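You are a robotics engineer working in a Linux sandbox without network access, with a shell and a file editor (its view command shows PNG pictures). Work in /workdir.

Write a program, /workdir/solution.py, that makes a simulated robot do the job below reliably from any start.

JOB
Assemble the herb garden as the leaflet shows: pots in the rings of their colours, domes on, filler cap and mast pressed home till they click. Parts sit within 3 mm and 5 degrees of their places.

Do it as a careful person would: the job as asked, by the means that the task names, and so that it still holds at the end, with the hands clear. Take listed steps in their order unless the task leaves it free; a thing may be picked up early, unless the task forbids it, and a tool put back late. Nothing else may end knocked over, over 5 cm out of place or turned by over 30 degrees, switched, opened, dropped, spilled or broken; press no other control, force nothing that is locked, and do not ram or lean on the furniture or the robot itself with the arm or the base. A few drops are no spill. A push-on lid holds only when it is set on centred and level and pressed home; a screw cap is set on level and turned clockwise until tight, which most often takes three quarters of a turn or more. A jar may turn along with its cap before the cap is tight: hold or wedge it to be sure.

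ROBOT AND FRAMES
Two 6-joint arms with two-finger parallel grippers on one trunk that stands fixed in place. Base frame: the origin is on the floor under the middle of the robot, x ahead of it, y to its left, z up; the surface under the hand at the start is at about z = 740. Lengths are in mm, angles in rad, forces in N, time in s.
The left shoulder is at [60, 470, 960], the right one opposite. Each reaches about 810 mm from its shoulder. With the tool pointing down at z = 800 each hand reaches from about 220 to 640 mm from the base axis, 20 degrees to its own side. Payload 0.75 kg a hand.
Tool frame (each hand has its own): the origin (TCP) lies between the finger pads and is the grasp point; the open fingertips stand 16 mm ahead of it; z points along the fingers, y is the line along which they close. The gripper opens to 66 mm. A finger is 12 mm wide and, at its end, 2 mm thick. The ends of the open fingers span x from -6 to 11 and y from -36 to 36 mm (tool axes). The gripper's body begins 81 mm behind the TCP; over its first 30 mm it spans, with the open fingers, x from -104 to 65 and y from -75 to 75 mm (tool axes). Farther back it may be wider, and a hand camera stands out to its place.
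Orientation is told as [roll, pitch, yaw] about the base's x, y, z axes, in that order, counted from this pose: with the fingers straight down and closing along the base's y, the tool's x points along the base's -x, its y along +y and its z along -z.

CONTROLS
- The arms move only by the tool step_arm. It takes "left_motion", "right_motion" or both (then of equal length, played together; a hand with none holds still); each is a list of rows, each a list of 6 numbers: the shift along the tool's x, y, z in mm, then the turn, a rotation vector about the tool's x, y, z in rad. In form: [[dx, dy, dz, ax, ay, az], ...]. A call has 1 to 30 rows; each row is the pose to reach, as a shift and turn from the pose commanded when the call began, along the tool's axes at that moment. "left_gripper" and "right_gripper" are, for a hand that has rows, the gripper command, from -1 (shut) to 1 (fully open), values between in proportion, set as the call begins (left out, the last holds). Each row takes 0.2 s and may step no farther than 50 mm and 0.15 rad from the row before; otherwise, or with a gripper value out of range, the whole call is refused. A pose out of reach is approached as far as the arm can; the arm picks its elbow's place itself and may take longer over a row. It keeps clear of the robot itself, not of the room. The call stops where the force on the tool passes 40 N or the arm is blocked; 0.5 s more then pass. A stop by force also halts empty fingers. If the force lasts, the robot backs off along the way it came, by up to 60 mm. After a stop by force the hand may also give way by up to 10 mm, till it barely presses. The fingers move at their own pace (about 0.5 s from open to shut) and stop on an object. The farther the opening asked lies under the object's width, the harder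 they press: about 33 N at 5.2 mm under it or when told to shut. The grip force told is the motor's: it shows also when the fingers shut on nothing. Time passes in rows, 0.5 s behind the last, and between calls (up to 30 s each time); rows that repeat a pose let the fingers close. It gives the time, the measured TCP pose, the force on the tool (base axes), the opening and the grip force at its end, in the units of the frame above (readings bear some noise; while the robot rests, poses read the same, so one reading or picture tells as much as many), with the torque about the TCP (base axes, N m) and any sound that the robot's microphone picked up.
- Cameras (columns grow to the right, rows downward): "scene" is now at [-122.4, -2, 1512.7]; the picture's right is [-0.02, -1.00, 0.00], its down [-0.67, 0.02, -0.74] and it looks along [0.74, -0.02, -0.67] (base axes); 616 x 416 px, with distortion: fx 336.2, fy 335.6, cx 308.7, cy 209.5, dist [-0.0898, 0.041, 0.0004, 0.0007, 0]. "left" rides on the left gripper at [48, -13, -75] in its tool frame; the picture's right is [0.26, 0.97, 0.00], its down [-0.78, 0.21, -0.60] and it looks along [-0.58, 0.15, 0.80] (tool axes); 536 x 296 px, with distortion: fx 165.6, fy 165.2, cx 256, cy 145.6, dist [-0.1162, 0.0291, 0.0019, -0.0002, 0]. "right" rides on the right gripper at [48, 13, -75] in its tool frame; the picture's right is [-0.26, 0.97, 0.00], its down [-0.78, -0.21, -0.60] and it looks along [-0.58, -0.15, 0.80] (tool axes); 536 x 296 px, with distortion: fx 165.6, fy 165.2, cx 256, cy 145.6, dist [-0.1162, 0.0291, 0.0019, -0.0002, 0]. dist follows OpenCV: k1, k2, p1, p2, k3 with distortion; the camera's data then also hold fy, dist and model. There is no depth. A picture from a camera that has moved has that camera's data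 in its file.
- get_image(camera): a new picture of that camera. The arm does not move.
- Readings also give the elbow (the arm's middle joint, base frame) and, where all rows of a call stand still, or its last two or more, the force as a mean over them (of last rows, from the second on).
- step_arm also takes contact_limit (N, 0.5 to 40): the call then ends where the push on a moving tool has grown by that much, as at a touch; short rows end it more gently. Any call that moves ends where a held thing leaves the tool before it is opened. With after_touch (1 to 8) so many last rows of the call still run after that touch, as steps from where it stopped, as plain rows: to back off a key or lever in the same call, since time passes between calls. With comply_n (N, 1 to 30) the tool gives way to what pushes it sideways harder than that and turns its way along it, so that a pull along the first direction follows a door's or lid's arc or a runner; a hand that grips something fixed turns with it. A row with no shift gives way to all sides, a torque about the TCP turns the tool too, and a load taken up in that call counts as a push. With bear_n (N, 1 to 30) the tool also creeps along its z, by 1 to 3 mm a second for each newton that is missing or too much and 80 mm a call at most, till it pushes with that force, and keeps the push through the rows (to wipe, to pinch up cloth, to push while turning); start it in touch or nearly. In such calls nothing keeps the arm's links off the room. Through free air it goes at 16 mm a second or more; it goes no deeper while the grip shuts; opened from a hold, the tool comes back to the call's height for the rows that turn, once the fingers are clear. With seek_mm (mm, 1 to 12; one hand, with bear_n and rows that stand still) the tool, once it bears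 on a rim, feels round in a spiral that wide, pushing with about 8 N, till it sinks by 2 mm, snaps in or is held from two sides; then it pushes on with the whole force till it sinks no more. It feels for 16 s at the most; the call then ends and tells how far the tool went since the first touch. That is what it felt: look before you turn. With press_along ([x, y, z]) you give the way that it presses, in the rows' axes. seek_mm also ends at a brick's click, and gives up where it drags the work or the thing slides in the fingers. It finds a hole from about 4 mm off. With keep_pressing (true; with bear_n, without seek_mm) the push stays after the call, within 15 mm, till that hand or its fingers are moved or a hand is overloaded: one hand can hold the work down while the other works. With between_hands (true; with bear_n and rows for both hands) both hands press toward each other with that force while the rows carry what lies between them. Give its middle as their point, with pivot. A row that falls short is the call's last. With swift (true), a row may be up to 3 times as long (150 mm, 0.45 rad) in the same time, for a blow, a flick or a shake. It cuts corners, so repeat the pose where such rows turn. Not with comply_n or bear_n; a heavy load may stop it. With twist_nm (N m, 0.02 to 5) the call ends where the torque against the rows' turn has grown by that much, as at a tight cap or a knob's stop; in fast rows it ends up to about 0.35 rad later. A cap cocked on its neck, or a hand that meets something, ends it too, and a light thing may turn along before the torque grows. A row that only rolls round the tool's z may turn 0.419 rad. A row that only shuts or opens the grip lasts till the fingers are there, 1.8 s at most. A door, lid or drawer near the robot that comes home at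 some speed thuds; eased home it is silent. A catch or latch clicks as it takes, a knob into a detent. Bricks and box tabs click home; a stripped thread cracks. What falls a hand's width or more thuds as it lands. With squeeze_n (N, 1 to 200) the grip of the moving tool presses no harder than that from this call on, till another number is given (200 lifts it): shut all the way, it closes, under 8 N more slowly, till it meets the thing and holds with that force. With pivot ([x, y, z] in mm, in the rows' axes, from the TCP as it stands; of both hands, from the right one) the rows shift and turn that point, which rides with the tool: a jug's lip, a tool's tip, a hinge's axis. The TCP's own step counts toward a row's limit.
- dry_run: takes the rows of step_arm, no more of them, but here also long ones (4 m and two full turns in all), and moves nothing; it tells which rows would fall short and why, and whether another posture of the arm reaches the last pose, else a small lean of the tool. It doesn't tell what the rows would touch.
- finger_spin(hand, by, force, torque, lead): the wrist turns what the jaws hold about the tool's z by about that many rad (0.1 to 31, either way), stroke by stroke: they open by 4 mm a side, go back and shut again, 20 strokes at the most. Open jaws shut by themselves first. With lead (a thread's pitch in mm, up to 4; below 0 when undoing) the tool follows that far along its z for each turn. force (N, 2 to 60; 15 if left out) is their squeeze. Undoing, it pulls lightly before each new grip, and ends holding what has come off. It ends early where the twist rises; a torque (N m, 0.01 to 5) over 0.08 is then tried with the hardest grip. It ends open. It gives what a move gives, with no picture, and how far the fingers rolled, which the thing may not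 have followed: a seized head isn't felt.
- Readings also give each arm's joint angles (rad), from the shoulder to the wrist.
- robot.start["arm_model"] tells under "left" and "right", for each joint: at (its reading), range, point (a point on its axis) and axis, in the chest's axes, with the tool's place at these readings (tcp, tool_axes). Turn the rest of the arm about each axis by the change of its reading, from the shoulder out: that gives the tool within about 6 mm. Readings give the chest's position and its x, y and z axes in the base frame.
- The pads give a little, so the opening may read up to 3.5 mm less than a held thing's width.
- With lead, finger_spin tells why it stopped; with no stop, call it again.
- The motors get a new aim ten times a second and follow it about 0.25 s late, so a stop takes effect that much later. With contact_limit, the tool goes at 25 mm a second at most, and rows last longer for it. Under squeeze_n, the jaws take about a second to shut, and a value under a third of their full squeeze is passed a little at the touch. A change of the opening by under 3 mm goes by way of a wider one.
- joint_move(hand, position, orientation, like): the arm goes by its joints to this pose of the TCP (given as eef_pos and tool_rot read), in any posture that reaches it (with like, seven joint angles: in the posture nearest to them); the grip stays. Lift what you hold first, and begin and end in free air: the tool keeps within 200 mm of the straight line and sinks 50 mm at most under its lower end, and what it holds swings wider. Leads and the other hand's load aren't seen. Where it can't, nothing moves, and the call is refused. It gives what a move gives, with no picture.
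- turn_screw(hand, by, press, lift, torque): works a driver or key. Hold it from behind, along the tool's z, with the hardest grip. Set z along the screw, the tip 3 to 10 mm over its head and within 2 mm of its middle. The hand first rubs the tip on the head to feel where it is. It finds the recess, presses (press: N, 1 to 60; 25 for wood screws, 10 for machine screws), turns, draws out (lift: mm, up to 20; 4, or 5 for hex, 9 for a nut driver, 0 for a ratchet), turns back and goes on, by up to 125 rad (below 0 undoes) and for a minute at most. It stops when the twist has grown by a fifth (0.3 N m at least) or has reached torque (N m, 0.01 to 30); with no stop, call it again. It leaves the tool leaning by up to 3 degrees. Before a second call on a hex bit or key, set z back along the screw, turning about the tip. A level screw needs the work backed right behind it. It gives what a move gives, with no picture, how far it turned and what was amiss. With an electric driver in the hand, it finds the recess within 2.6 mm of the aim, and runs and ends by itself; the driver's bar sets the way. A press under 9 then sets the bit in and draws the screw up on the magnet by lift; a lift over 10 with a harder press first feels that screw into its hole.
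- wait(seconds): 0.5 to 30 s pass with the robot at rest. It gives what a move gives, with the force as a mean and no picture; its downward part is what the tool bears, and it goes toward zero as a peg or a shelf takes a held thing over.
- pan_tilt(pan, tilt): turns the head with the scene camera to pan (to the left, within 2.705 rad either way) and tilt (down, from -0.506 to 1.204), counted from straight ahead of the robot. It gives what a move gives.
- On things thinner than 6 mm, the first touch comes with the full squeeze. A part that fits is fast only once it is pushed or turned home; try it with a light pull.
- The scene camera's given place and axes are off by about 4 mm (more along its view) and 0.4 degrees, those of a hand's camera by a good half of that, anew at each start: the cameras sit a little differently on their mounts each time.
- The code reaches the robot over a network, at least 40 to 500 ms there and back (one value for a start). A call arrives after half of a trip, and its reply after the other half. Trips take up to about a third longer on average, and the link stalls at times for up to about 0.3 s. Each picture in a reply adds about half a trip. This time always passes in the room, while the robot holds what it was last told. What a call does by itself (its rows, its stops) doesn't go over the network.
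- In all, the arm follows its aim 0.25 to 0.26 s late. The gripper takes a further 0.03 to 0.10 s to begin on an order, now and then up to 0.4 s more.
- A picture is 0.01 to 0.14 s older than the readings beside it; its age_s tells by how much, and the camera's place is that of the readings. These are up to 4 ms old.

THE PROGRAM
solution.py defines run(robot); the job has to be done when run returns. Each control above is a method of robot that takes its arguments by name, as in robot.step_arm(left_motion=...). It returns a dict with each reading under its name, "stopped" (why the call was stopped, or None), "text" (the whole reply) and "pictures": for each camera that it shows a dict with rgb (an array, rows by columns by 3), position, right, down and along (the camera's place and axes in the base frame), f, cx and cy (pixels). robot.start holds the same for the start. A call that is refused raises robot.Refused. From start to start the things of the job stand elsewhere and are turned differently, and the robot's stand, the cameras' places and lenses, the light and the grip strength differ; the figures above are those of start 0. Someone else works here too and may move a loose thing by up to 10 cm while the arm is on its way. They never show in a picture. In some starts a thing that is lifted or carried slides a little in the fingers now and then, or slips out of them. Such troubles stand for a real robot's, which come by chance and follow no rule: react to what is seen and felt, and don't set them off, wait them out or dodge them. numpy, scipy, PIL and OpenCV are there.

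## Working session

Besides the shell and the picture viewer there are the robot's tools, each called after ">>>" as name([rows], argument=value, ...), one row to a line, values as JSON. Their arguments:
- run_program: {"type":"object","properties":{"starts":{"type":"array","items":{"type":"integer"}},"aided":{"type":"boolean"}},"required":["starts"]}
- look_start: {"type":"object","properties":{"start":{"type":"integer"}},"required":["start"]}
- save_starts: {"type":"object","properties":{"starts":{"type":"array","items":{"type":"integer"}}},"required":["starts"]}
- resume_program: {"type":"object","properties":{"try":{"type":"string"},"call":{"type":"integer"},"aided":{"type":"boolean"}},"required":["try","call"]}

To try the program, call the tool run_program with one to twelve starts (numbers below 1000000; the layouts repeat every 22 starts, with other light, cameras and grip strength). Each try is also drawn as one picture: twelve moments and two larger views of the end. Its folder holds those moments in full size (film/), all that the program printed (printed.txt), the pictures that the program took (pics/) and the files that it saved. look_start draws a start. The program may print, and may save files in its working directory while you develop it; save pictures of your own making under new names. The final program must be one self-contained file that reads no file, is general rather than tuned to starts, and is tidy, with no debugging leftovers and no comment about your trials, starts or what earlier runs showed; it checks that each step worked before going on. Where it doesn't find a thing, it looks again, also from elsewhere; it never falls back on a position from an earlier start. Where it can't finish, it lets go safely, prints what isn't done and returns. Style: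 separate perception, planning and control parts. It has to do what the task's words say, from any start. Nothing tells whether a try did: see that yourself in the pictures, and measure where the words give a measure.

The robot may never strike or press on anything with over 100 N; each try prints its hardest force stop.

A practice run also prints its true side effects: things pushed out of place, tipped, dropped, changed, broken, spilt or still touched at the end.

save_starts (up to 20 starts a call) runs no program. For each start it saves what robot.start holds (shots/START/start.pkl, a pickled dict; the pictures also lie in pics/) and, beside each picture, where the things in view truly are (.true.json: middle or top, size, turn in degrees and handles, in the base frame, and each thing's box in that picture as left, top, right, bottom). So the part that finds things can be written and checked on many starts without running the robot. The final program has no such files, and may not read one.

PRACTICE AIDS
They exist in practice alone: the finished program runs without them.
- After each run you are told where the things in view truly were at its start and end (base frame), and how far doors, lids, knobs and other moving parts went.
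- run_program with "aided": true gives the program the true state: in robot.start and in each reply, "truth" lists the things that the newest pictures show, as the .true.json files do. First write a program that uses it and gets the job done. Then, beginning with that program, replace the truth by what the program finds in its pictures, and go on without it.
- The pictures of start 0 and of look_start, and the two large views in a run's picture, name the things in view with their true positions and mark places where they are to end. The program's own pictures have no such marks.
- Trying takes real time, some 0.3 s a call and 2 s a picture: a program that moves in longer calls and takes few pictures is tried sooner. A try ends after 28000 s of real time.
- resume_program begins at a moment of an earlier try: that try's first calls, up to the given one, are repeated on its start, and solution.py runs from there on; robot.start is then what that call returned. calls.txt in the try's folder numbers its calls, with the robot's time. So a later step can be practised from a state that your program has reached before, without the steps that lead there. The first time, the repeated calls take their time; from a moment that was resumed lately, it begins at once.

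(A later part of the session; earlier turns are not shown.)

```bash
cd /workdir; cat src/d_view.py src/e_handcam.py src/e_layout.py src/f_kinematics.py
```

```text
# ======================================================================
# Perception
# ======================================================================

class View:
    """One picture, the pose of its camera, and what stands in front of the things."""

    def __init__(self, picture, camera=None):
        self.rgb = np.asarray(picture["rgb"], np.float32)
        self.light = (self.rgb / 255) ** 2
        self.camera = self.camera_of(picture) if camera is None else camera
        self.focal = np.array([picture["f"], picture.get("fy", picture["f"])], float)
        self.centre = np.array([picture["cx"], picture["cy"]], float)
        self.dist = np.array(picture.get("dist", np.zeros(5)), float)
        self.blocked = np.zeros(self.rgb.shape[:2], bool)
        self.screens = []

    @staticmethod
    def camera_of(picture):
        u, _, v = np.linalg.svd(np.column_stack([picture[k] for k in ("right", "down", "along")]))
        return pose(picture["position"], u @ v)

    @property
    def eye(self):
        return self.camera[:3, 3]

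    def project(self, points):
        local = (points - self.eye) @ self.camera[:3, :3]
        flat = (local[..., :2] / np.maximum(local[..., 2:], 1e-3)).clip(-4, 4)
        x, y = flat[..., 0], flat[..., 1]
        k1, k2, p1, p2, k3 = self.dist
        r2 = x * x + y * y
        gain = 1 + r2 * (k1 + r2 * (k2 + r2 * k3))
        return self.centre + self.focal * np.stack([x * gain + 2 * p1 * x * y + p2 * (r2 + 2 * x * x),
                                                    y * gain + 2 * p2 * x * y + p1 * (r2 + 2 * y * y)], -1)

    def on_plane(self, pixels, z):
        """Where the rays through the pixels meet the level plane at height z."""
        flat = (np.asarray(pixels, float).reshape(-1, 1, 2) - self.centre) / self.focal
        flat = cv2.undistortPointsIter(flat, np.eye(3), self.dist, None, None, (1, 30, 0))[:, 0]
        rays = np.c_[flat, np.ones(len(flat))] @ self.camera[:3, :3].T
        return self.eye + rays * (z - self.eye[2]) / np.minimum(rays[:, 2:], -1e-3)

    def is_open(self, pixels):
        column, row = np.moveaxis(np.rint(pixels).astype(int), -1, 0)
        height, width = self.blocked.shape
        inside = (column > 1) & (column < width - 2) & (row > 1) & (row < height - 2)
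        return inside & ~self.blocked[row.clip(0, height - 1), column.clip(0, width - 1)]

    def sample(self, image, pixels):
        shape = pixels.shape[:-1]
        grid = pixels.astype(np.float32).reshape(len(pixels), -1, 2)
        values = cv2.remap(image, grid, None, cv2.INTER_LINEAR, borderMode=cv2.BORDER_REPLICATE)
        return values.reshape(*shape, *image.shape[2:])


class Outline:
    """The edge points of a posed shape that a view can show."""

    def __init__(self, view, shape, T):
        self.view, self.T = view, T
        rows, seen = shape.seen_from(apply(inv(T), view.eye))
        points = apply(T, rows[:, :3])
        seen &= view.is_open(view.project(points))
        for screen, where in view.screens:
            back = inv(where)
            seen &= ~screen.hides(apply(back, points), apply(back, view.eye), 1.0)
        self.index = np.flatnonzero(seen)
        rows, self.points = rows[seen], points[seen]
        self.pixels = view.project(self.points)
        self.flow = np.stack([view.project(self.points + 0.05 * a) - self.pixels for a in (X, Y, Z)], -1) / 0.05
        tangent, outward = (np.einsum("nij,nj->ni", self.flow, rows[:, k:k + 3] @ T[:3, :3].T) for k in (3, 6))
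        self.tint = rows[:, 9:12]
        self.weight = rows[:, 12] * (shape.spacing * np.linalg.norm(tangent, axis=1) / 2).clip(0.2, 1)
        normal = unit(tangent[:, ::-1] * (1, -1))
        self.normal = normal * np.where((normal * outward).sum(1) < 0, -1, 1)[:, None]

    def __len__(self):
        return len(self.points)

    def jacobian(self):
        """How far each point moves across its edge for a small twist of the pose."""
        push = np.einsum("ni,nij->nj", self.normal, self.flow)
        return np.c_[push, np.cross(self.points - self.T[:3, 3], push)]

    def responses(self, reach):
        """Offsets across the edge, and at each one the edge's likeness and slope."""
        offsets = np.arange(-reach - 2, reach + 2.01, 0.5)
        line = self.pixels[:, None] + offsets[:, None] * self.normal[:, None]
        along = self.normal[:, None, ::-1] * (0.7, -0.7)
        light = sum(self.view.sample(self.view.light, line + k * along) for k in (-1, 0, 1)) / 3
        log = np.log(255 * np.sqrt(light) + 12)
        step = log[:, :-4] - log[:, 4:]
        drop = np.einsum("nsc,nc->ns", step, self.tint)
        drop = np.where(self.tint.any(1)[:, None], drop, 1.5 * np.linalg.norm(step, axis=2))
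        likeness = (drop / (np.abs(drop) + 0.4)).clip(0) * self.view.is_open(line[:, 2:-2])
        slope = np.linalg.norm(light[:, 1:-3] - light[:, 3:-1], axis=2)
        level = np.sqrt(light[:, 2:-2].mean(2)) + 0.03
        return offsets[2:-2], likeness * slope / (slope + 0.05 * level), slope

    def match(self, reach):
        """The offset of the likeliest edge within reach of each point, and how clear it is."""
        offsets, likeness, slope = self.responses(reach)
        before, here, after = slope[:, :-2], slope[:, 1:-1], slope[:, 2:]
        clarity = likeness[:, 1:-1] * ((here >= before) & (here > after))
        best = (clarity * np.exp(-0.5 * (offsets[1:-1] / reach) ** 2)).argmax(1)
        at = np.arange(len(best)), best
        bend = np.minimum(before[at] - 2 * here[at] + after[at], -1e-6)
        return offsets[1:-1][best] + (0.25 * (before[at] - after[at]) / bend).clip(-0.3, 0.3), clarity[at]


class Fit:
    """A pose, its root covariance, and the share and number of edge points that bear it out."""

    def __init__(self, T, slack, support=0.0, count=0):
        self.T, self.slack, self.support, self.count = T, slack, support, count

    def carrying(self, relative, play):
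        """What to expect of a thing that sits on this one, with some play."""
        T = self.T @ relative
        lever = np.eye(6)
        lever[:3, 3:] = np.cross(T[:3, 3] - self.T[:3, 3], np.eye(3))
        slack = lever @ self.slack
        return Fit(T, np.linalg.cholesky(slack @ slack.T + play @ play.T))


def refine(views, shape, start, prior, reaches=(4, 3, 2, 1.5, 1.5)):
    """Fit the shape's edges from the start pose on, held loosely to the prior."""
    T, fit = start, prior
    stiffness = np.linalg.inv(prior.slack @ prior.slack.T)
    for reach in reaches:
        outlines = [o for o in (Outline(view, shape, T) for view in views) if len(o)]
        if sum(map(len, outlines)) < 8:
            return Fit(prior.T, prior.slack)
        offset, clarity = np.hstack([o.match(reach) for o in outlines])
        jacobian = np.vstack([o.jacobian() for o in outlines])
        weight = np.hstack([o.weight for o in outlines])
        pull, step = stiffness @ twist_between(T, prior.T), np.zeros(6)
        for width in np.geomspace(reach * 0.6, max(0.4, reach * 0.25), 4):
            miss = offset - jacobian @ step
            trust = weight * clarity * (clarity > 0.08) / (1 + (miss / width) ** 2) ** 2 / 0.6 ** 2
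            normal = jacobian.T @ (jacobian * trust[:, None]) + stiffness
            step = np.linalg.solve(normal, jacobian.T @ (trust * offset) + pull)
        T = nudged(T, step)
        good = (clarity > 0.15) & (np.abs(offset - jacobian @ step) < 0.9)
        slack = np.linalg.cholesky(np.linalg.inv(0.3 * normal + 0.7 * stiffness))
        fit = Fit(T, slack, float(weight @ good / weight.sum()), int(good.sum()))
    return fit


def likely_starts(views, shape, prior, slack, count=4):
    """The few poses around the prior whose edges the pictures bear out best, by a random search."""
    draws = np.random.default_rng(0).normal(size=(3000, 6)) * np.linspace(0.2, 1.3, 3000)[:, None]
    tables = []
    for outline in (Outline(view, shape, prior) for view in views):
        if len(outline):
            gain = outline.jacobian() @ slack
            reach = int(np.clip(3 * np.linalg.norm(gain, axis=1).max(), 4, 40))
            table = cv2.GaussianBlur(outline.responses(reach)[1].astype(np.float32), (9, 1), 1.6)
            tables.append((gain, table * outline.weight[:, None]))
    if not tables:
        return [prior]

    def merit(samples):
        total = -0.1 * (samples ** 2).sum(1)
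        for gain, table in tables:
            cell = np.rint(2 * samples @ gain.T + table.shape[1] // 2).astype(int).clip(0, table.shape[1] - 1)
            total += table[np.arange(len(table)), cell].sum(1)
        return total

    leaders = draws[np.argsort(-merit(draws))[:12]]
    for scale in (0.5, 0.3, 0.15, 0.08):
        trials = leaders[:, None] + scale * draws[::30]
        leaders = trials[np.arange(12), merit(trials.reshape(-1, 6)).reshape(12, -1).argmax(1)]
    gain, chosen = np.vstack([gain for gain, _ in tables]), []
    for leader in leaders[np.argsort(-merit(leaders))]:
        if all(np.abs(gain @ (leader - other)).mean() > 1.2 for other in chosen):
            chosen.append(leader)
    return [nudged(prior, slack @ leader) for leader in chosen[:count]]


def locate(views, shape, prior):
    """The best fit of the shape near the prior."""
    def merit(fit):
        stray = np.linalg.solve(prior.slack, twist_between(prior.T, fit.T))
        return fit.support - 0.003 * stray @ stray

    starts = [prior.T] + likely_starts(views, shape, prior.T, prior.slack)
    return max((refine(views, shape, start, prior) for start in starts), key=merit)


class HandCamera:
    """Knows where a hand's camera truly sits on the gripper and which pixels the fingers hide."""

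    def __init__(self, picture, tool, opening):
        self.given = inv(tool) @ View.camera_of(picture)
        view = View(picture, self.given)
        fingers = locate([view], finger_outline(opening), Fit(np.eye(4), slack_of(2, 2.4, 0.2, 0.2)))
        self.mount = inv(fingers.T) @ self.given if fingers.support > 0.6 else self.given
        self.size = view.rgb.shape[1::-1]
        pixels = np.stack(np.meshgrid(*(np.arange(0.5, n, 2) for n in self.size)), -1)
        view.camera = pose(rotation=rot(X * np.pi))
        self.rays = apply(self.mount @ view.camera, view.on_plane(pixels, -200))
        self.masks = {}

    def finger_mask(self, opening):
        opening = round(opening)
        if opening not in self.masks:
            hidden = np.zeros(len(self.rays), bool)
            for mirror, piece in itertools.product(((1, 1, 1), (1, -1, 1)), FINGER):
                hidden |= piece.hides(self.rays * mirror - Y * opening / 2,
                                      self.mount[:3, 3] * mirror - Y * opening / 2, 0.3)
            small = hidden.reshape(-1, self.size[0] // 2).astype(np.uint8)
            self.masks[opening] = cv2.dilate(cv2.resize(small, self.size, interpolation=cv2.INTER_NEAREST),
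                                             np.ones((3, 3))) > 0
        return self.masks[opening]

    def read_tool(self, picture):
        """The pose that the arm's readings gave the tool when the picture was taken."""
        return View.camera_of(picture) @ inv(self.given)

    def view(self, picture, tool, opening):
        view = View(picture, tool @ self.mount)
        view.blocked = self.finger_mask(opening)
        view.tool = tool
        return view


class Layout:
    """Where each thing is believed to be, and which parts are fitted."""

    TOOL_SLACK = slack_of(2.0, 2.0, 0.7, 0.7)
    PLAY = slack_of(0.7, 0.3, 0.3, 0.3)

    def __init__(self):
        self.where = {}
        self.fitted = []

    def things(self, *without):
        return [(SHAPES[name], T) for name, T in self.where.items() if name not in without]

    def seat(self, name):
        return self.where[PARTS[name].base] @ PARTS[name].seat

    def put(self, name, T):
        """Note a thing's pose; the fitted parts move with the trough."""
        if name == "trough":
            for rider in self.fitted:
                self.where[rider] = T @ inv(self.where[name]) @ self.where[rider]
        self.where[name] = T

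    def correct(self, name, T):
        """Take over a sighting's place and heading; the thing rests as it did."""
        old = self.where[name]
        turn = rot(Z * twist_between(old, T)[5])
        self.put(name, pose((*T[:2, 3], old[2, 3]), turn @ old[:3, :3]))

    def expected(self, view, name, doubt):
        return Fit(view.tool, self.TOOL_SLACK).carrying(inv(view.tool) @ self.where[name],
                                                        slack_of(doubt, 0.1, 0.1, doubt / 3))

    def fit(self, view, name, prior, screens=()):
        view.screens = self.things(name) + list(screens)
        return locate([view], SHAPES[name], prior)

    def sight(self, view, name, doubt=2.0, screens=()):
        """Find a thing in a hand's picture, with the help of what it sits on; doubt is in mm.

        Gives None where the picture should show the thing plainly and does not.
        """
        prior = self.expected(view, name, doubt)
        if name in self.fitted:
            base = self.sight(view, PARTS[name].base, doubt, screens)
            if base is None:
                return None
            prior = base.carrying(PARTS[name].seat, self.PLAY)
        fit = self.fit(view, name, prior, screens)
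        if fit.support > 0.45 and fit.count > 20:
            return fit
        return prior if len(Outline(view, SHAPES[name], prior.T)) < 70 else None

    def track(self, view, name, prior, loose, screens=()):
        """Find a part near the prior, or within the loose slack if it has slid or tipped."""
        fit = self.fit(view, name, prior, screens)
        if fit.support < 0.8:
            wide = self.fit(view, name, Fit(prior.T, loose), screens)
            if wide.support > fit.support + 0.1:
                fit = self.fit(view, name, Fit(wide.T, loose), screens)
        return fit if fit.support > 0.35 and fit.count > 15 else None


def slip_slack(tool, held):
    """How a held part may shift between the flat pads: along them, and about the line they close on."""
    spread = np.kron(np.eye(2), tool[:3, :3]) @ np.diag([4, 0.3, 4, 0.4 * DEG, 7 * DEG, 0.4 * DEG])
    return Fit(tool @ pose(PINCH), spread).carrying(pose(-PINCH) @ held, slack_of(1.5, 1.5, 1.0, 1.0)).slack


def squared(held, grip):
    """A gripped part's pose in the tool once the pads have centred it and lined it up."""
    pinch = held @ grip @ pose(PINCH)
    return pose(pinch[:3, 3] * (1, 0, 1), turn_between(pinch[:3, 1], Y) @ pinch[:3, :3]) @ inv(grip @ pose(PINCH))


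# ======================================================================
# Planning
# ======================================================================

SHOULDER = {"left": np.array([60.0, 470.0, 960.0]), "right": np.array([60.0, -470.0, 960.0])}
UPPER_ARM = np.array([60.0, 0.0, 300.0])
FOREARM = 300.0
HAND = 200.0
FLANGE = np.array([[0.0, 0, 1], [0, 1, 0], [-1, 0, 0]])
JOINT_LOW = np.array([-3.05, -1.81, 0.035, -3.05, -1.83, -3.05])
JOINT_HIGH = np.array([3.05, 1.22, 3.10, 3.05, 2.19, 3.05])


def chain(side, q):
    """The tool's pose, and each joint's point and axis, at the joint angles q."""
    hand = 1.0 if side == "right" else -1.0
    steps = ((hand * Z, 0.0, 0 * X), (Y, 0.0, UPPER_ARM), (Y, -np.pi / 2, FOREARM * X),
             (hand * X, 0.0, 0 * X), (Y, 0.0, 0 * X), (hand * X, 0.0, HAND * X))
    place, turn, points, axes = SHOULDER[side], np.eye(3), [], []
    for angle, (axis, zero, link) in zip(q, steps):
        points.append(place)
        axes.append(turn @ axis)
        turn = turn @ rot(axis * (angle + zero))
        place = place + turn @ link
    return pose(place, turn @ FLANGE), np.array(points), np.array(axes)


def arm_jacobian(side, q):
    tool, points, axes = chain(side, q)
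    return np.vstack([np.cross(axes, tool[:3, 3] - points).T, axes.T])


def joint_angles(side, tool, near):
    """The joint angles nearest to `near` that reach the pose, or None."""
    hand = 1.0 if side == "right" else -1.0
    wrist = tool[:3, 3] - HAND * tool[:3, 2] - SHOULDER[side]
    upper, span = norm(UPPER_ARM), norm(wrist)
    if not 100 < span < upper + FOREARM:
        return None
    crook = np.arctan2(UPPER_ARM[0], UPPER_ARM[2])
    bend = np.arccos((span ** 2 - upper ** 2 - FOREARM ** 2) / (2 * upper * FOREARM))
    lean = np.arctan2(norm(wrist[:2]), wrist[2]) - np.arctan2(FOREARM * np.sin(bend), upper + FOREARM * np.cos(bend))
    heading = np.arctan2(wrist[1], wrist[0])
    m = (rot(Z * heading) @ rot(Y * (lean + bend - np.pi / 2))).T @ tool[:3, :3] @ FLANGE.T
    options = [np.array([hand * heading, lean - crook, bend + crook,
                         hand * np.arctan2(flip * m[1, 0], -flip * m[2, 0]),
                         flip * np.arccos(np.clip(m[0, 0], -1, 1)),
                         hand * np.arctan2(flip * m[0, 1], flip * m[0, 2])]) for flip in (1, -1)]
    q = min(options, key=lambda option: norm(option - near))
    return q if (q > JOINT_LOW).all() and (q < JOINT_HIGH).all() else None


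def gravity_torque(side, q, load=0.0):
    """Roughly what each joint bears (N m) of the arm's weight and of a load (N) at the tool."""
    tool, points, axes = chain(side, q)
    weights = ((2, (points[1] + points[2]) / 2, 8.0), (3, (points[2] + points[3]) / 2, 8.0),
               (6, apply(tool, (-15, 0, -115)), 7.0), (6, tool[:3, 3], load))
    torque = np.zeros(6)
    for carriers, place, newtons in weights:
        torque[:carriers] += (np.cross(place - points, -Z * newtons) * axes).sum(1)[:carriers] / 1000
    return torque
```

```bash
cd /workdir; cat src/g_routes.py src/h_calibration.py src/i_choices.py
```

```text
REACH = 597.0
EASY_REACH = 575.0
CRUISE_Z = TABLE_Z + 125


def bearing(side, point):
    return float(np.arctan2(*(point[:2] - SHOULDER[side][:2])[::-1]))


def stretch(side, tool):
    return norm(tool[:3, 3] - HAND * tool[:3, 2] - SHOULDER[side])


def posture(side, tool, near=np.array([0.0, 0, 1.5, 0, 1.2, 0]), spare=1.0):
    """Joint angles for the pose that keep some reserve (spare from 0 to 1) to the arm's limits, or None."""
    wrist = tool[:3, 3] - HAND * tool[:3, 2] - SHOULDER[side]
    if not 250 + 30 * spare < norm(wrist) < REACH + 7 * (1 - spare) or norm(wrist[:2]) < 170 + 30 * spare:
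        return None
    q = joint_angles(side, tool, near)
    if q is None or abs(q[4]) < 0.1 * spare or np.minimum(q - JOINT_LOW, JOINT_HIGH - q).min() < 0.03 * spare:
        return None
    return q


def drawn_in(side, tool, limit=EASY_REACH, least=0.0):
    """The pose, shifted level toward the shoulder as far as it takes to reach it."""
    wrist = tool[:3, 3] - HAND * tool[:3, 2] - SHOULDER[side]
    excess = norm(wrist[:2]) - np.sqrt(max(limit ** 2 - wrist[2] ** 2, 1.0))
    return shifted(tool, -max(excess, least) * unit(wrist * (1, 1, 0)))


def viewpoint(side, target, distance, heading, lean, spin=0.0, aim=18 * DEG):
    """A tool pose whose camera has the target in the clear, ahead of the fingers."""
    tool = leaning((0, 0, 0), heading, lean, spin)
    camera = np.array([48, 13 if side == "right" else -13, -75])
    return drawn_in(side, shifted(tool, target - apply(tool, camera + distance * (rot(-Y * aim) @ Z))))


def straight(start, goal, step=25.0):
    """The poses after the start on the straight way to the goal."""
    twist = twist_between(start, goal)
    count = int(max(1, np.ceil(norm(twist[:3]) / step), np.ceil(norm(twist[3:]) / (0.004 * step))))
    return [nudged(start, twist * k / count) for k in range(1, count + 1)]


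def follow(side, q, poses, spare=1.0):
    """The joint angles that go through the poses without a jump, or None."""
    path = []
    for tool in poses:
        following = posture(side, tool, q, spare)
        if following is None or np.abs(following - q).max() > 0.45:
            return None
        path.append(q := following)
    return path


def finger_points():
    lines = [((x0, y0, 15.6), (x1, y1, z1)) for x0, x1, z1 in ((-3, -25, -52), (3.6, 0, -48), (9.5, 21, -40))
             for y0, y1 in ((0, 5.5), (3.2, 26.5))]
    blade = np.vstack([np.linspace(a, b, 9) for a, b in lines])
    return np.vstack([blade, list(itertools.product((-20, 3, 26), (7, 26.5), (-55, -70)))])


FINGER_POINTS = finger_points()
HAND_BALLS = np.array([(x, y, -96, 17) for x in (-25, 0, 25) for y in np.linspace(-60, 60, 6)]
                      + [(48, y, -86, 19) for y in (-13, 13)]
                      + [(x, y, z, 20) for x in (-55, -85) for y in (-12, 12) for z in (-100, -130)]
                      + [(0, 0, -140, 45), (0, 0, -195, 45)], float)


def arm_balls(side, q, opening, cargo=None):
    """Rows of x, y, z and radius that cover the arm and its cargo (points in the tool frame)."""
    tool, points, _ = chain(side, q)
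    finger = FINGER_POINTS + Y * opening / 2
    dots = np.vstack([finger, finger * (1, -1, 1)] + ([] if cargo is None else [cargo]))
    links = np.vstack([np.linspace(points[1], points[2], 5)[1:], np.linspace(points[2], points[3], 6)])
    return np.vstack([np.c_[apply(tool, dots), np.zeros(len(dots))],
                      np.c_[apply(tool, HAND_BALLS[:, :3]), HAND_BALLS[:, 3]],
                      np.c_[links, np.full(len(links), 42.0)]])


def clearance(things, centres, radii=0.0):
    """How far each ball is from the posed shapes, up to 50 mm."""
    radii = np.broadcast_to(radii, len(centres))
    gap = np.full(len(centres), 50.0)
    for shape, T in things:
        local = apply(inv(T), centres)
        for solid in shape.solids:
            near = (np.maximum(solid.low - local, local - solid.high).max(1) < radii + 50).nonzero()
            gap[near] = np.minimum(gap[near], solid.distance(local[near]) - radii[near])
    return gap


class Room:
    """What an arm must keep clear of: the table, its own stand, posed shapes and the other arm."""

    def __init__(self, things, other_arm):
        self.things = things + [(STAND, np.eye(4))]
        self.other_arm = other_arm[other_arm[:, 3] > 0]

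    def gaps(self, balls):
        """The least clearance of each set of balls."""
        balls = np.asarray(balls)
        centres, radii = balls[..., :3].reshape(-1, 3), balls[..., 3].ravel()
        apart = (cdist(centres, self.other_arm[:, :3]) - self.other_arm[:, 3]).min(1) - 15
        gap = np.minimum(clearance(self.things, centres, radii), np.minimum(apart, centres[:, 2] - TABLE_Z) - radii)
        return gap.reshape(len(balls), -1).min(1)


def route(side, q, goal, room, opening, cargo=None, margin=30.0):
    """Joint angles along a way to the goal that keeps clear of the room, or None."""
    start, last = chain(side, q)[0], posture(side, goal, q, 0.5)
    if last is None:
        return None
    near = norm((goal - start)[:2, 3]) < 60
    ways = [[goal]] if near or min(start[2, 3], goal[2, 3]) > CRUISE_Z else []
    lifts = [(rise, back) for rise in (0, 40, 80, 130, 200, 280) for back in (0, 60, 140)]
    for rise, back in sorted(lifts, key=lambda lift: lift[0] + 1.5 * lift[1]):
        height = min(max(start[2, 3], goal[2, 3], 0 if near else CRUISE_Z) + rise, 1120)
        above = [drawn_in(side, shifted(T, Z * max(height - T[2, 3], 0)), REACH - 10, back) for T in (start, goal)]
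        ways += [[above[1], goal], [above[0], goal], above + [goal]]
    first_gap, last_gap = room.gaps([arm_balls(side, end, opening, cargo) for end in (q, last)])
    best, least_lack = None, 0.6
    for way in ways:
        poses = [T for a, b in zip([start] + way, way) if norm(twist_between(a, b)) > 1e-6 for T in straight(a, b)]
        path = follow(side, q, poses or [goal], 0.5)
        if path is None:
            continue
        dense = np.array([p for a, b in zip([q] + path, path) for p in ((a + b) / 2, b)])
        balls = np.array([arm_balls(side, p, opening, cargo) for p in dense])
        tips = balls[:, 0, :3]
        near_start = first_gap - 2 + 0.15 * np.linalg.norm(tips - apply(start, FINGER_POINTS[0] + Y * opening / 2), axis=1)
        near_goal = last_gap - 2 + 0.15 * np.linalg.norm(tips - tips[-1], axis=1)
        wanted = np.minimum(margin, np.minimum(near_start, near_goal))
        lack = ((wanted - room.gaps(balls)) / np.maximum(wanted, 4.0)).max()
        if lack <= 0:
            return path
        if lack < least_lack:
            best, least_lack = path, lack
    return best


class Calibration:
    """Finds both arms' joint offsets from sightings of the trough, which stands level on the table."""

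    OFFSET_SPREAD = np.array([1.2, 1.2, 1.2, 3.0, 2.0, 3.0]) * DEG
    NOISE = np.array([1.0, 1.0, 1.2, 0.3 * DEG, 0.3 * DEG, 0.3 * DEG])

    def __init__(self, trough):
        self.prior = np.r_[np.zeros(12), trough[:2, 3], yaw_of(trough)]
        self.spread = np.r_[self.OFFSET_SPREAD, self.OFFSET_SPREAD, 5.0, 5.0, 1.0 * DEG]
        self.state, self.covariance = self.prior, np.diag(self.spread ** 2)
        self.sightings = []

    def offsets(self, side, state=None):
        state = self.state if state is None else state
        return state[:6] if side == "left" else state[6:12]

    def trough(self, state=None):
        x, y, yaw = (self.state if state is None else state)[12:]
        return upright(x, y, TABLE_Z, yaw)

    def _miss(self, state, side, read_q, relative):
        tool = chain(side, read_q + self.offsets(side, state))[0]
        return twist_between(self.trough(state), tool @ relative)

    def _gains(self, function):
        return np.array([(function(self.state + step) - function(self.state)) / step.sum()
                         for step in np.diag(self.spread * 1e-3)]).T

    def expected(self, side, read_q):
        """Where the trough should appear from these joint readings."""
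        relative = inv(chain(side, read_q + self.offsets(side))[0]) @ self.trough()
        gains = self._gains(lambda state: self._miss(state, side, read_q, relative))
        covariance = gains @ self.covariance @ gains.T + np.diag((2 * self.NOISE) ** 2)
        return Fit(self.trough(), np.linalg.cholesky(covariance))

    def add(self, side, read_q, tool, fit):
        spread = np.hypot(self.NOISE, np.linalg.norm(fit.slack, axis=1))
        self.sightings.append((side, read_q, inv(tool) @ fit.T, spread))
        for _ in range(5):
            trust = [1 / noise / np.sqrt(1 + np.mean((self._miss(self.state, *seen) / noise) ** 2) / 4)
                     for *seen, noise in self.sightings]

            def misses(state):
                return np.concatenate([(state - self.prior) / self.spread]
                                      + [self._miss(state, *s[:3]) * w for s, w in zip(self.sightings, trust)])

            gains = self._gains(misses)
            self.covariance = np.linalg.inv(gains.T @ gains)
            self.state = self.state - self.covariance @ gains.T @ misses(self.state)


HOVER = 22.0


def backed(tool, distance):
    """The pose on the way in to a grip, which runs between straight down and along the fingers."""
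    return shifted(tool, distance * unit(Z - tool[:3, 2]))


def lifted(tool, height):
    return shifted(tool, Z * height)


def effort(side, poses, room, opening):
    """How awkward the poses are for the arm; infinite if one is out of reach or touches something."""
    postures = [posture(side, poses[0])]
    if postures[0] is None or follow(side, postures[0], straight(poses[0], poses[-1])) is None:
        return np.inf
    postures += [posture(side, tool, postures[0]) for tool in poses[1:]]
    if any(q is None for q in postures):
        return np.inf
    gap = room.gaps([arm_balls(side, q, opening) for q in postures]).min()
    q, wrist_bend = postures[0], min(abs(q[4]) for q in postures)
    strain = (max(max(stretch(side, tool) for tool in poses) - 540, 0) / 25) ** 2 + (max(q[1] - 1.02, 0) / 0.06) ** 2
    return np.inf if gap < 0.5 else strain + 8 * np.exp(-gap / 4) + 0.4 * (q[3] ** 2 + q[5] ** 2) + 0.1 / wrist_bend ** 2


def easiest(options, cost):
    """The least cost and the option that has it."""
    costs = [cost(option) for option in options]
    return min(costs), options[int(np.argmin(costs))]


def taking_effort(side, tool, room, opening):
    return effort(side, [tool, lifted(tool, 45), backed(tool, 20), backed(tool, 45), backed(tool, 70)], room, opening)


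def best_turn(part, seat, held, room):
    """The effort and the turn of the part with which it is best set on its seat."""
    def cost(turn):
        tool = seat @ turn @ inv(held)
        return effort(part.hand, [tool, backed(tool, 20), backed(tool, 50), lifted(tool, part.entry + HOVER)],
                      room, grip_width(part.shape, inv(held)) + 8)

    return easiest(part.turns, cost)


def best_grip(part, lies, seat, room):
    """The effort and the tool's pose in the part's frame that serve best both to take it and to set it."""
    plans = []
    for rank, grip in enumerate(part.grips):
        opening = grip_width(part.shape, grip) + 12
        taking, turn = easiest(part.turns, lambda t: taking_effort(part.hand, lies @ t @ grip, room, opening))
        plans.append((0.4 * rank + taking + best_turn(part, seat, inv(grip), room)[0], turn @ grip))
        if plans[-1][0] < 0.4 * rank + 1.0:
            break
    return min(plans, key=lambda plan: plan[0])


def best_viewpoint(side, target, distance, turn, lean, room):
    """A clear viewpoint near the one that is turned so far from the arm's own bearing."""
    def candidate(change):
        extra_turn, extra_lean, extra_distance = change
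        return viewpoint(side, target, distance + extra_distance,
                         bearing(side, target) + turn + extra_turn * DEG, lean + extra_lean * DEG)

    def cost(change):
        q = posture(side, candidate(change))
        gap = -1 if q is None else room.gaps([arm_balls(side, q, 66)])[0]
        return np.inf if gap < 12 else norm(np.divide(change, (15, 10, 20))) + max(30 - gap, 0) / 4

    least, change = easiest(list(itertools.product((0, -15, 15, -30, 30), (0, -10, 10, 20), (0, 20, 45, 80))), cost)
    return None if least == np.inf else candidate(change)


def farthest_reach(trough):
    """The most that an arm must stretch to fit a part with the trough standing there."""
    where, most = {"trough": trough}, 0.0
    for name, part in PARTS.items():
        where[name] = where[part.base] @ part.seat
        above = lifted(where[name], part.entry + HOVER)
        turns = part.turns[::max(len(part.turns) // 8, 1)]
        most = max(most, min(stretch(part.hand, above @ turn @ grip) for turn in turns for grip in part.grips[:2]))
    return most


def best_trough_place(start, things):
    """Where to draw the trough so that both arms reach all of it and it touches nothing on its way."""
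    outline = TROUGH.hull_points()

    def cost(goal):
        twist = twist_between(start, goal)
        return (max(farthest_reach(goal) - 545, 0) / 10) ** 2 + norm(twist[:3]) / 80 + (twist[5] / (15 * DEG)) ** 2

    def crowding(goal):
        way = np.vstack([apply(T, outline) for T in straight(start, goal, 40)])
        return (max(22 - clearance(things, way).min(), 0) / 4) ** 2

    goals = [upright(x, y, TABLE_Z, yaw * DEG)
             for x in range(360, 431, 14) for y in range(-50, 31, 10) for yaw in range(-114, -83, 6)]
    best, least = start, cost(start)
    for own, goal in sorted(((cost(goal), goal) for goal in goals), key=lambda pair: pair[0]):
        if own < least and own + crowding(goal) < least:
            best, least = goal, own + crowding(goal)
    return best
```

```bash
cd /workdir; cat src/m_arm.py src/n_fitting.py
```

```text
# ======================================================================
# Control
# ======================================================================

class Setback(Exception):
    """A step did not go as planned."""


class Link:
    """Calls the robot's controls and keeps the last sound that a catch made."""

    def __init__(self, robot):
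        self.robot, self.start, self.catch = robot, robot.start, None

    def __call__(self, control, **arguments):
        try:
            reply = getattr(self.robot, control)(**arguments)
        except self.robot.Refused as refusal:
            raise Setback(f"{control} was refused: {refusal}") from None
        for sound in re.findall("snap|click|pop", str(reply.get("heard"))):
            self.catch = "open" if sound == "pop" else "shut"
        return reply


class Arm:
    """Moves one tool to true poses, making up for the joints' offsets, play and softness."""

    STIFFNESS = np.array([170.0, 280.0, 280.0, 85.0, 250.0, 12.0])

    def __init__(self, link, side):
        self.link, self.side = link, side
        self.home = leaning(SHOULDER[side] + (280, 0, 70), 0, 0)
        self.offsets = np.zeros(6)
        self.trim = np.zeros((2, 6))
        self.going = np.zeros(6)
        self.strain = np.zeros(6)
        self.cargo, self.held = None, None
        self.note(link.start)
        self.command = self.read
        self.camera = HandCamera(link.start["pictures"][side], self.read, self.opening)

    @property
    def q(self):
        return self.read_q + self.offsets

    @property
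    def tool(self):
        return chain(self.side, self.q)[0]

    def note(self, reply):
        side, self.reply = self.side, reply
        self.opening = reply[side + "_opening"]
        self.read_q = np.delete(reply[side + "_joint angles"], 2)
        turn = Rotation.from_euler("xyz", reply[side + "_tool_rot"]).as_matrix()
        self.note_pose(pose(reply[side + "_eef_pos"], turn @ FINGERS_DOWN))

    def note_pose(self, read):
        """Refine the coarse joint readings by the finer reading of the tool's pose."""
        scale = np.array([1, 1, 1, 200, 200, 200.0])
        jacobian = arm_jacobian(self.side, self.read_q) * scale[:, None]
        miss = twist_between(chain(self.side, self.read_q)[0], read) * scale
        self.read_q = self.read_q + np.linalg.solve(jacobian.T @ jacobian + 100 * np.eye(6), jacobian.T @ miss)
        self.read = read

    def look(self):
        picture = self.link("get_image", camera=self.side)["pictures"][self.side]
        self.note_pose(self.camera.read_tool(picture))
        return self.camera.view(picture, self.tool, self.opening)

    def lead(self, q, going):
        """How far each joint's aim must lie ahead of it while it goes down (-1) or up (1)."""
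        torque = gravity_torque(self.side, q)
        middle = np.array([0, -5, -6, 0, 0, 0]) - torque * (0, 2.9, 0, 10, 8, 10)
        play = np.array([2.5, 12 + 1.1 * torque[1], 7.3, 2.5, 3, 3])
        return (middle + going * play) / 1000 + self.trim.mean(0) + going * (self.trim[1] - self.trim[0]) / 2

    def rows(self, path, forces):
        """The poses to command so that the joints follow the path and the tool pushes with the forces."""
        aims, before = [], self.q + self.strain
        for q, force in zip(path, np.broadcast_to(forces, (len(path), 3))):
            self.strain = arm_jacobian(self.side, q)[:3].T @ force / 1000 / self.STIFFNESS
            aim = q + self.strain
            self.going = np.clip(self.going + (aim - before) / 0.0008, -1, 1)
            aims.append(chain(self.side, aim - self.offsets + self.lead(q, self.going))[0])
            before = aim
        return aims

    def run(self, path, forces=0.0, rest=1, opening=None):
        fingers = {} if opening is None else {self.side + "_gripper": opening / 33 - 1}
        play({self: self.rows(path, forces)}, rest, **fingers)

    def learn(self, wanted):
        """Adjust the leads by what the last free move fell short of the wanted joint angles."""
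        short = np.clip(wanted - self.q, -0.03, 0.03)
        share = np.array([1 - self.going, 1 + self.going]) / 2
        self.trim += short * (0.3 + 0.7 * share) * (0.4, 0.7, 0.5, 0.15, 0.2, 0.15)

    def miss(self, goal):
        twist = twist_between(self.tool, goal)
        return norm(twist[:3]) + 60 * norm(twist[3:])

    def way_through(self, goals, step):
        poses = [T for a, b in zip([self.tool] + goals, goals) for T in straight(a, b, step)]
        path = follow(self.side, self.q, poses, 0.0)
        if path is None:
            raise Setback(f"the {self.side} arm cannot reach there")
        return path

    def glide(self, *goals, step=25.0):
        """Go straight through the goals, which may lie in touch with something."""
        self.run(self.way_through(list(goals), step))

    def steer(self, goal, step):
        """Go straight to a goal in free air."""
        path = self.way_through([goal], step)
        self.run(path)
        self.learn(path[-1])

    def press(self, depth, newtons):
        """Go straight down, push, and ease off to a light touch that cannot pull on the work."""
        path = self.way_through([lifted(self.tool, -depth)], 2.0)
        way = self.rows(path, -Z)
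        push = self.rows(path[-1:] * 6, -np.outer(np.linspace(2, newtons, 6), Z))
        play({self: way + push + push[-1:] * 3 + push[-2::-2]})
        self.strain = np.zeros(6)

    def grip(self, opening, **options):
        options[self.side + "_gripper"] = float(np.clip(opening / 33 - 1, -1, 1))
        play({self: [self.command]}, 2, **options)

    def park(self):
        self.note(self.link("joint_move", hand=self.side, position=self.home[:3, 3].tolist(), orientation=[0, 0, 0]))
        self.command = self.home


def play(aims, rest=1, **options):
    """Send each arm through its poses; all lists are equally long."""
    arms = list(aims)
    frames, before = [], [arm.command for arm in arms]
    for frame in zip(*aims.values()):
        twists = [twist_between(a, b) for a, b in zip(before, frame)]
        count = 1 + int(max(max(norm(t[:3]) / 45, norm(t[3:]) / 0.14) for t in twists))
        frames += [[nudged(a, t * (k + 1) / count) for a, t in zip(before, twists)] for k in range(count)]
        before = frame
    frames += [before] * rest
    for first in range(0, len(frames), 30):
        chunk = frames[first:first + 30]
        for k, arm in enumerate(arms):
            local = [inv(arm.command) @ frame[k] for frame in chunk]
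            options[arm.side + "_motion"] = [np.r_[T[:3, 3], rotvec(T[:3, :3])].tolist() for T in local]
        reply = arms[0].link("step_arm", **options)
        cut_short = reply["stopped"] or "out of reach" in reply["text"]
        for arm, last in zip(arms, chunk[-1]):
            arm.note(reply)
            arm.command = arm.read if cut_short else last
        if cut_short:
            raise Setback(reply["stopped"] or "a pose was out of reach")


class Fitting:
    """Sets a held part on its seat, steering by the camera of this hand or of the other one."""

    UNSURE = slack_of(2.5, 2.0, 1.5, 1.5)
    DRIFT = slack_of(0.7, 0.7, 0.4, 0.4)

    def __init__(self, layout, arm, eye):
        self.layout, self.arm, self.eye = layout, arm, eye
        self.name, self.part = arm.cargo, PARTS[arm.cargo]
        self.seat = layout.seat(self.name)
        self.slack = self.UNSURE
        self.poise = 4.0 if self.part.clicks else 1.0 if self.part.loose else 0.0

    def offset(self):
        """The part's pose, counted from its seat."""
        return inv(self.seat) @ self.arm.tool @ self.arm.held

    def height(self):
        return self.offset()[2, 3]

    def stray(self):
        return norm(self.offset()[:2, 3])

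    def tool_for(self, offset):
        return self.seat @ offset @ inv(self.arm.held)

    def measure(self):
        arm, part = self.arm, self.part
        view = self.eye.look()
        hand = [] if self.eye is arm else [(hand_shape(arm.opening), arm.tool)]
        base = self.layout.sight(view, part.base, 3.0, hand + [(part.shape, arm.tool @ arm.held)])
        if base is None:
            raise Setback(f"the {part.base} is not where it was")
        seat = base.T @ part.seat
        expected = arm.tool @ arm.held if self.eye is arm else seat @ self.offset()
        fit = self.layout.track(view, self.name, Fit(expected, self.slack), slip_slack(arm.tool, arm.held), hand)
        if fit is None:
            raise Setback(f"the {self.name} is not seen in the hand")
        self.seat, arm.held = seat, inv(arm.tool) @ fit.T
        self.slack = fit.carrying(np.eye(4), self.DRIFT).slack

    def line_up(self):
        """Come down in steps until the part hangs straight over its seat."""
        for clear in (10, 4, 4, 4, 4, 4):
            self.arm.steer(self.tool_for(pose(Z * (self.part.entry + clear))), 8)
            self.measure()
            if self.height() < self.part.entry + 8 and self.stray() < 1.4:
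                return
        if self.stray() > 3:
            raise Setback(f"the {self.name} does not line up with its seat")

    def tuck_in(self):
        """Dip one corner into the hole, push it against the walls, and level the part there."""
        x, y, lip = self.part.corner
        rise = min(10.0, abs(y) / 5)
        depth = 2 + 0.4 * rise

        def tipped(height, outward, share):
            corner = np.array([x + outward * np.sign(x), y + outward * np.sign(y), lip + height])
            return self.tool_for(pose(corner, rot(share * rise / 2 * np.array([-1 / y, 1 / x, 0]))) @ pose((-x, -y, 0)))

        self.arm.glide(tipped(3, -2.2, 1), tipped(-depth, -2.2, 1), tipped(-depth, 3, 1),
                       tipped(-depth - 3, 3, 0), tipped(self.poise - lip, 0, 0), step=2.5)

    def insert(self):
        """Lower the part into its seat; tells whether it went in."""
        if self.part.corner:
            self.tuck_in()
        else:
            self.arm.glide(self.tool_for(pose(Z * self.poise)), step=5)
        self.slack = self.UNSURE
        self.measure()
        return self.height() < self.poise + 3.5

    def centre(self):
        """Even out the play that a loose part has in its seat."""
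        for _ in range(6):
            if not self.part.loose or (self.stray() < 0.9 and self.height() < self.poise + 2):
                break
            self.arm.steer(self.tool_for(pose(Z * self.poise)), 8)
            self.measure()

    def press_home(self):
        for newtons in (12, 12, 15, 15, 20, 25):
            self.arm.press(max(self.height(), 0), newtons)
            if self.arm.link.catch == "shut":
                return
            self.measure()
            self.centre()
        raise Setback(f"the {self.name} does not click")

    def seat_part(self):
        for _ in range(5):
            self.line_up()
            if self.insert():
                self.centre()
                return self.press_home() if self.part.clicks else None
            self.arm.glide(lifted(self.arm.tool, max(self.part.entry + 6 - self.height(), 4)), step=5)
        raise Setback(f"the {self.name} does not go in")
```

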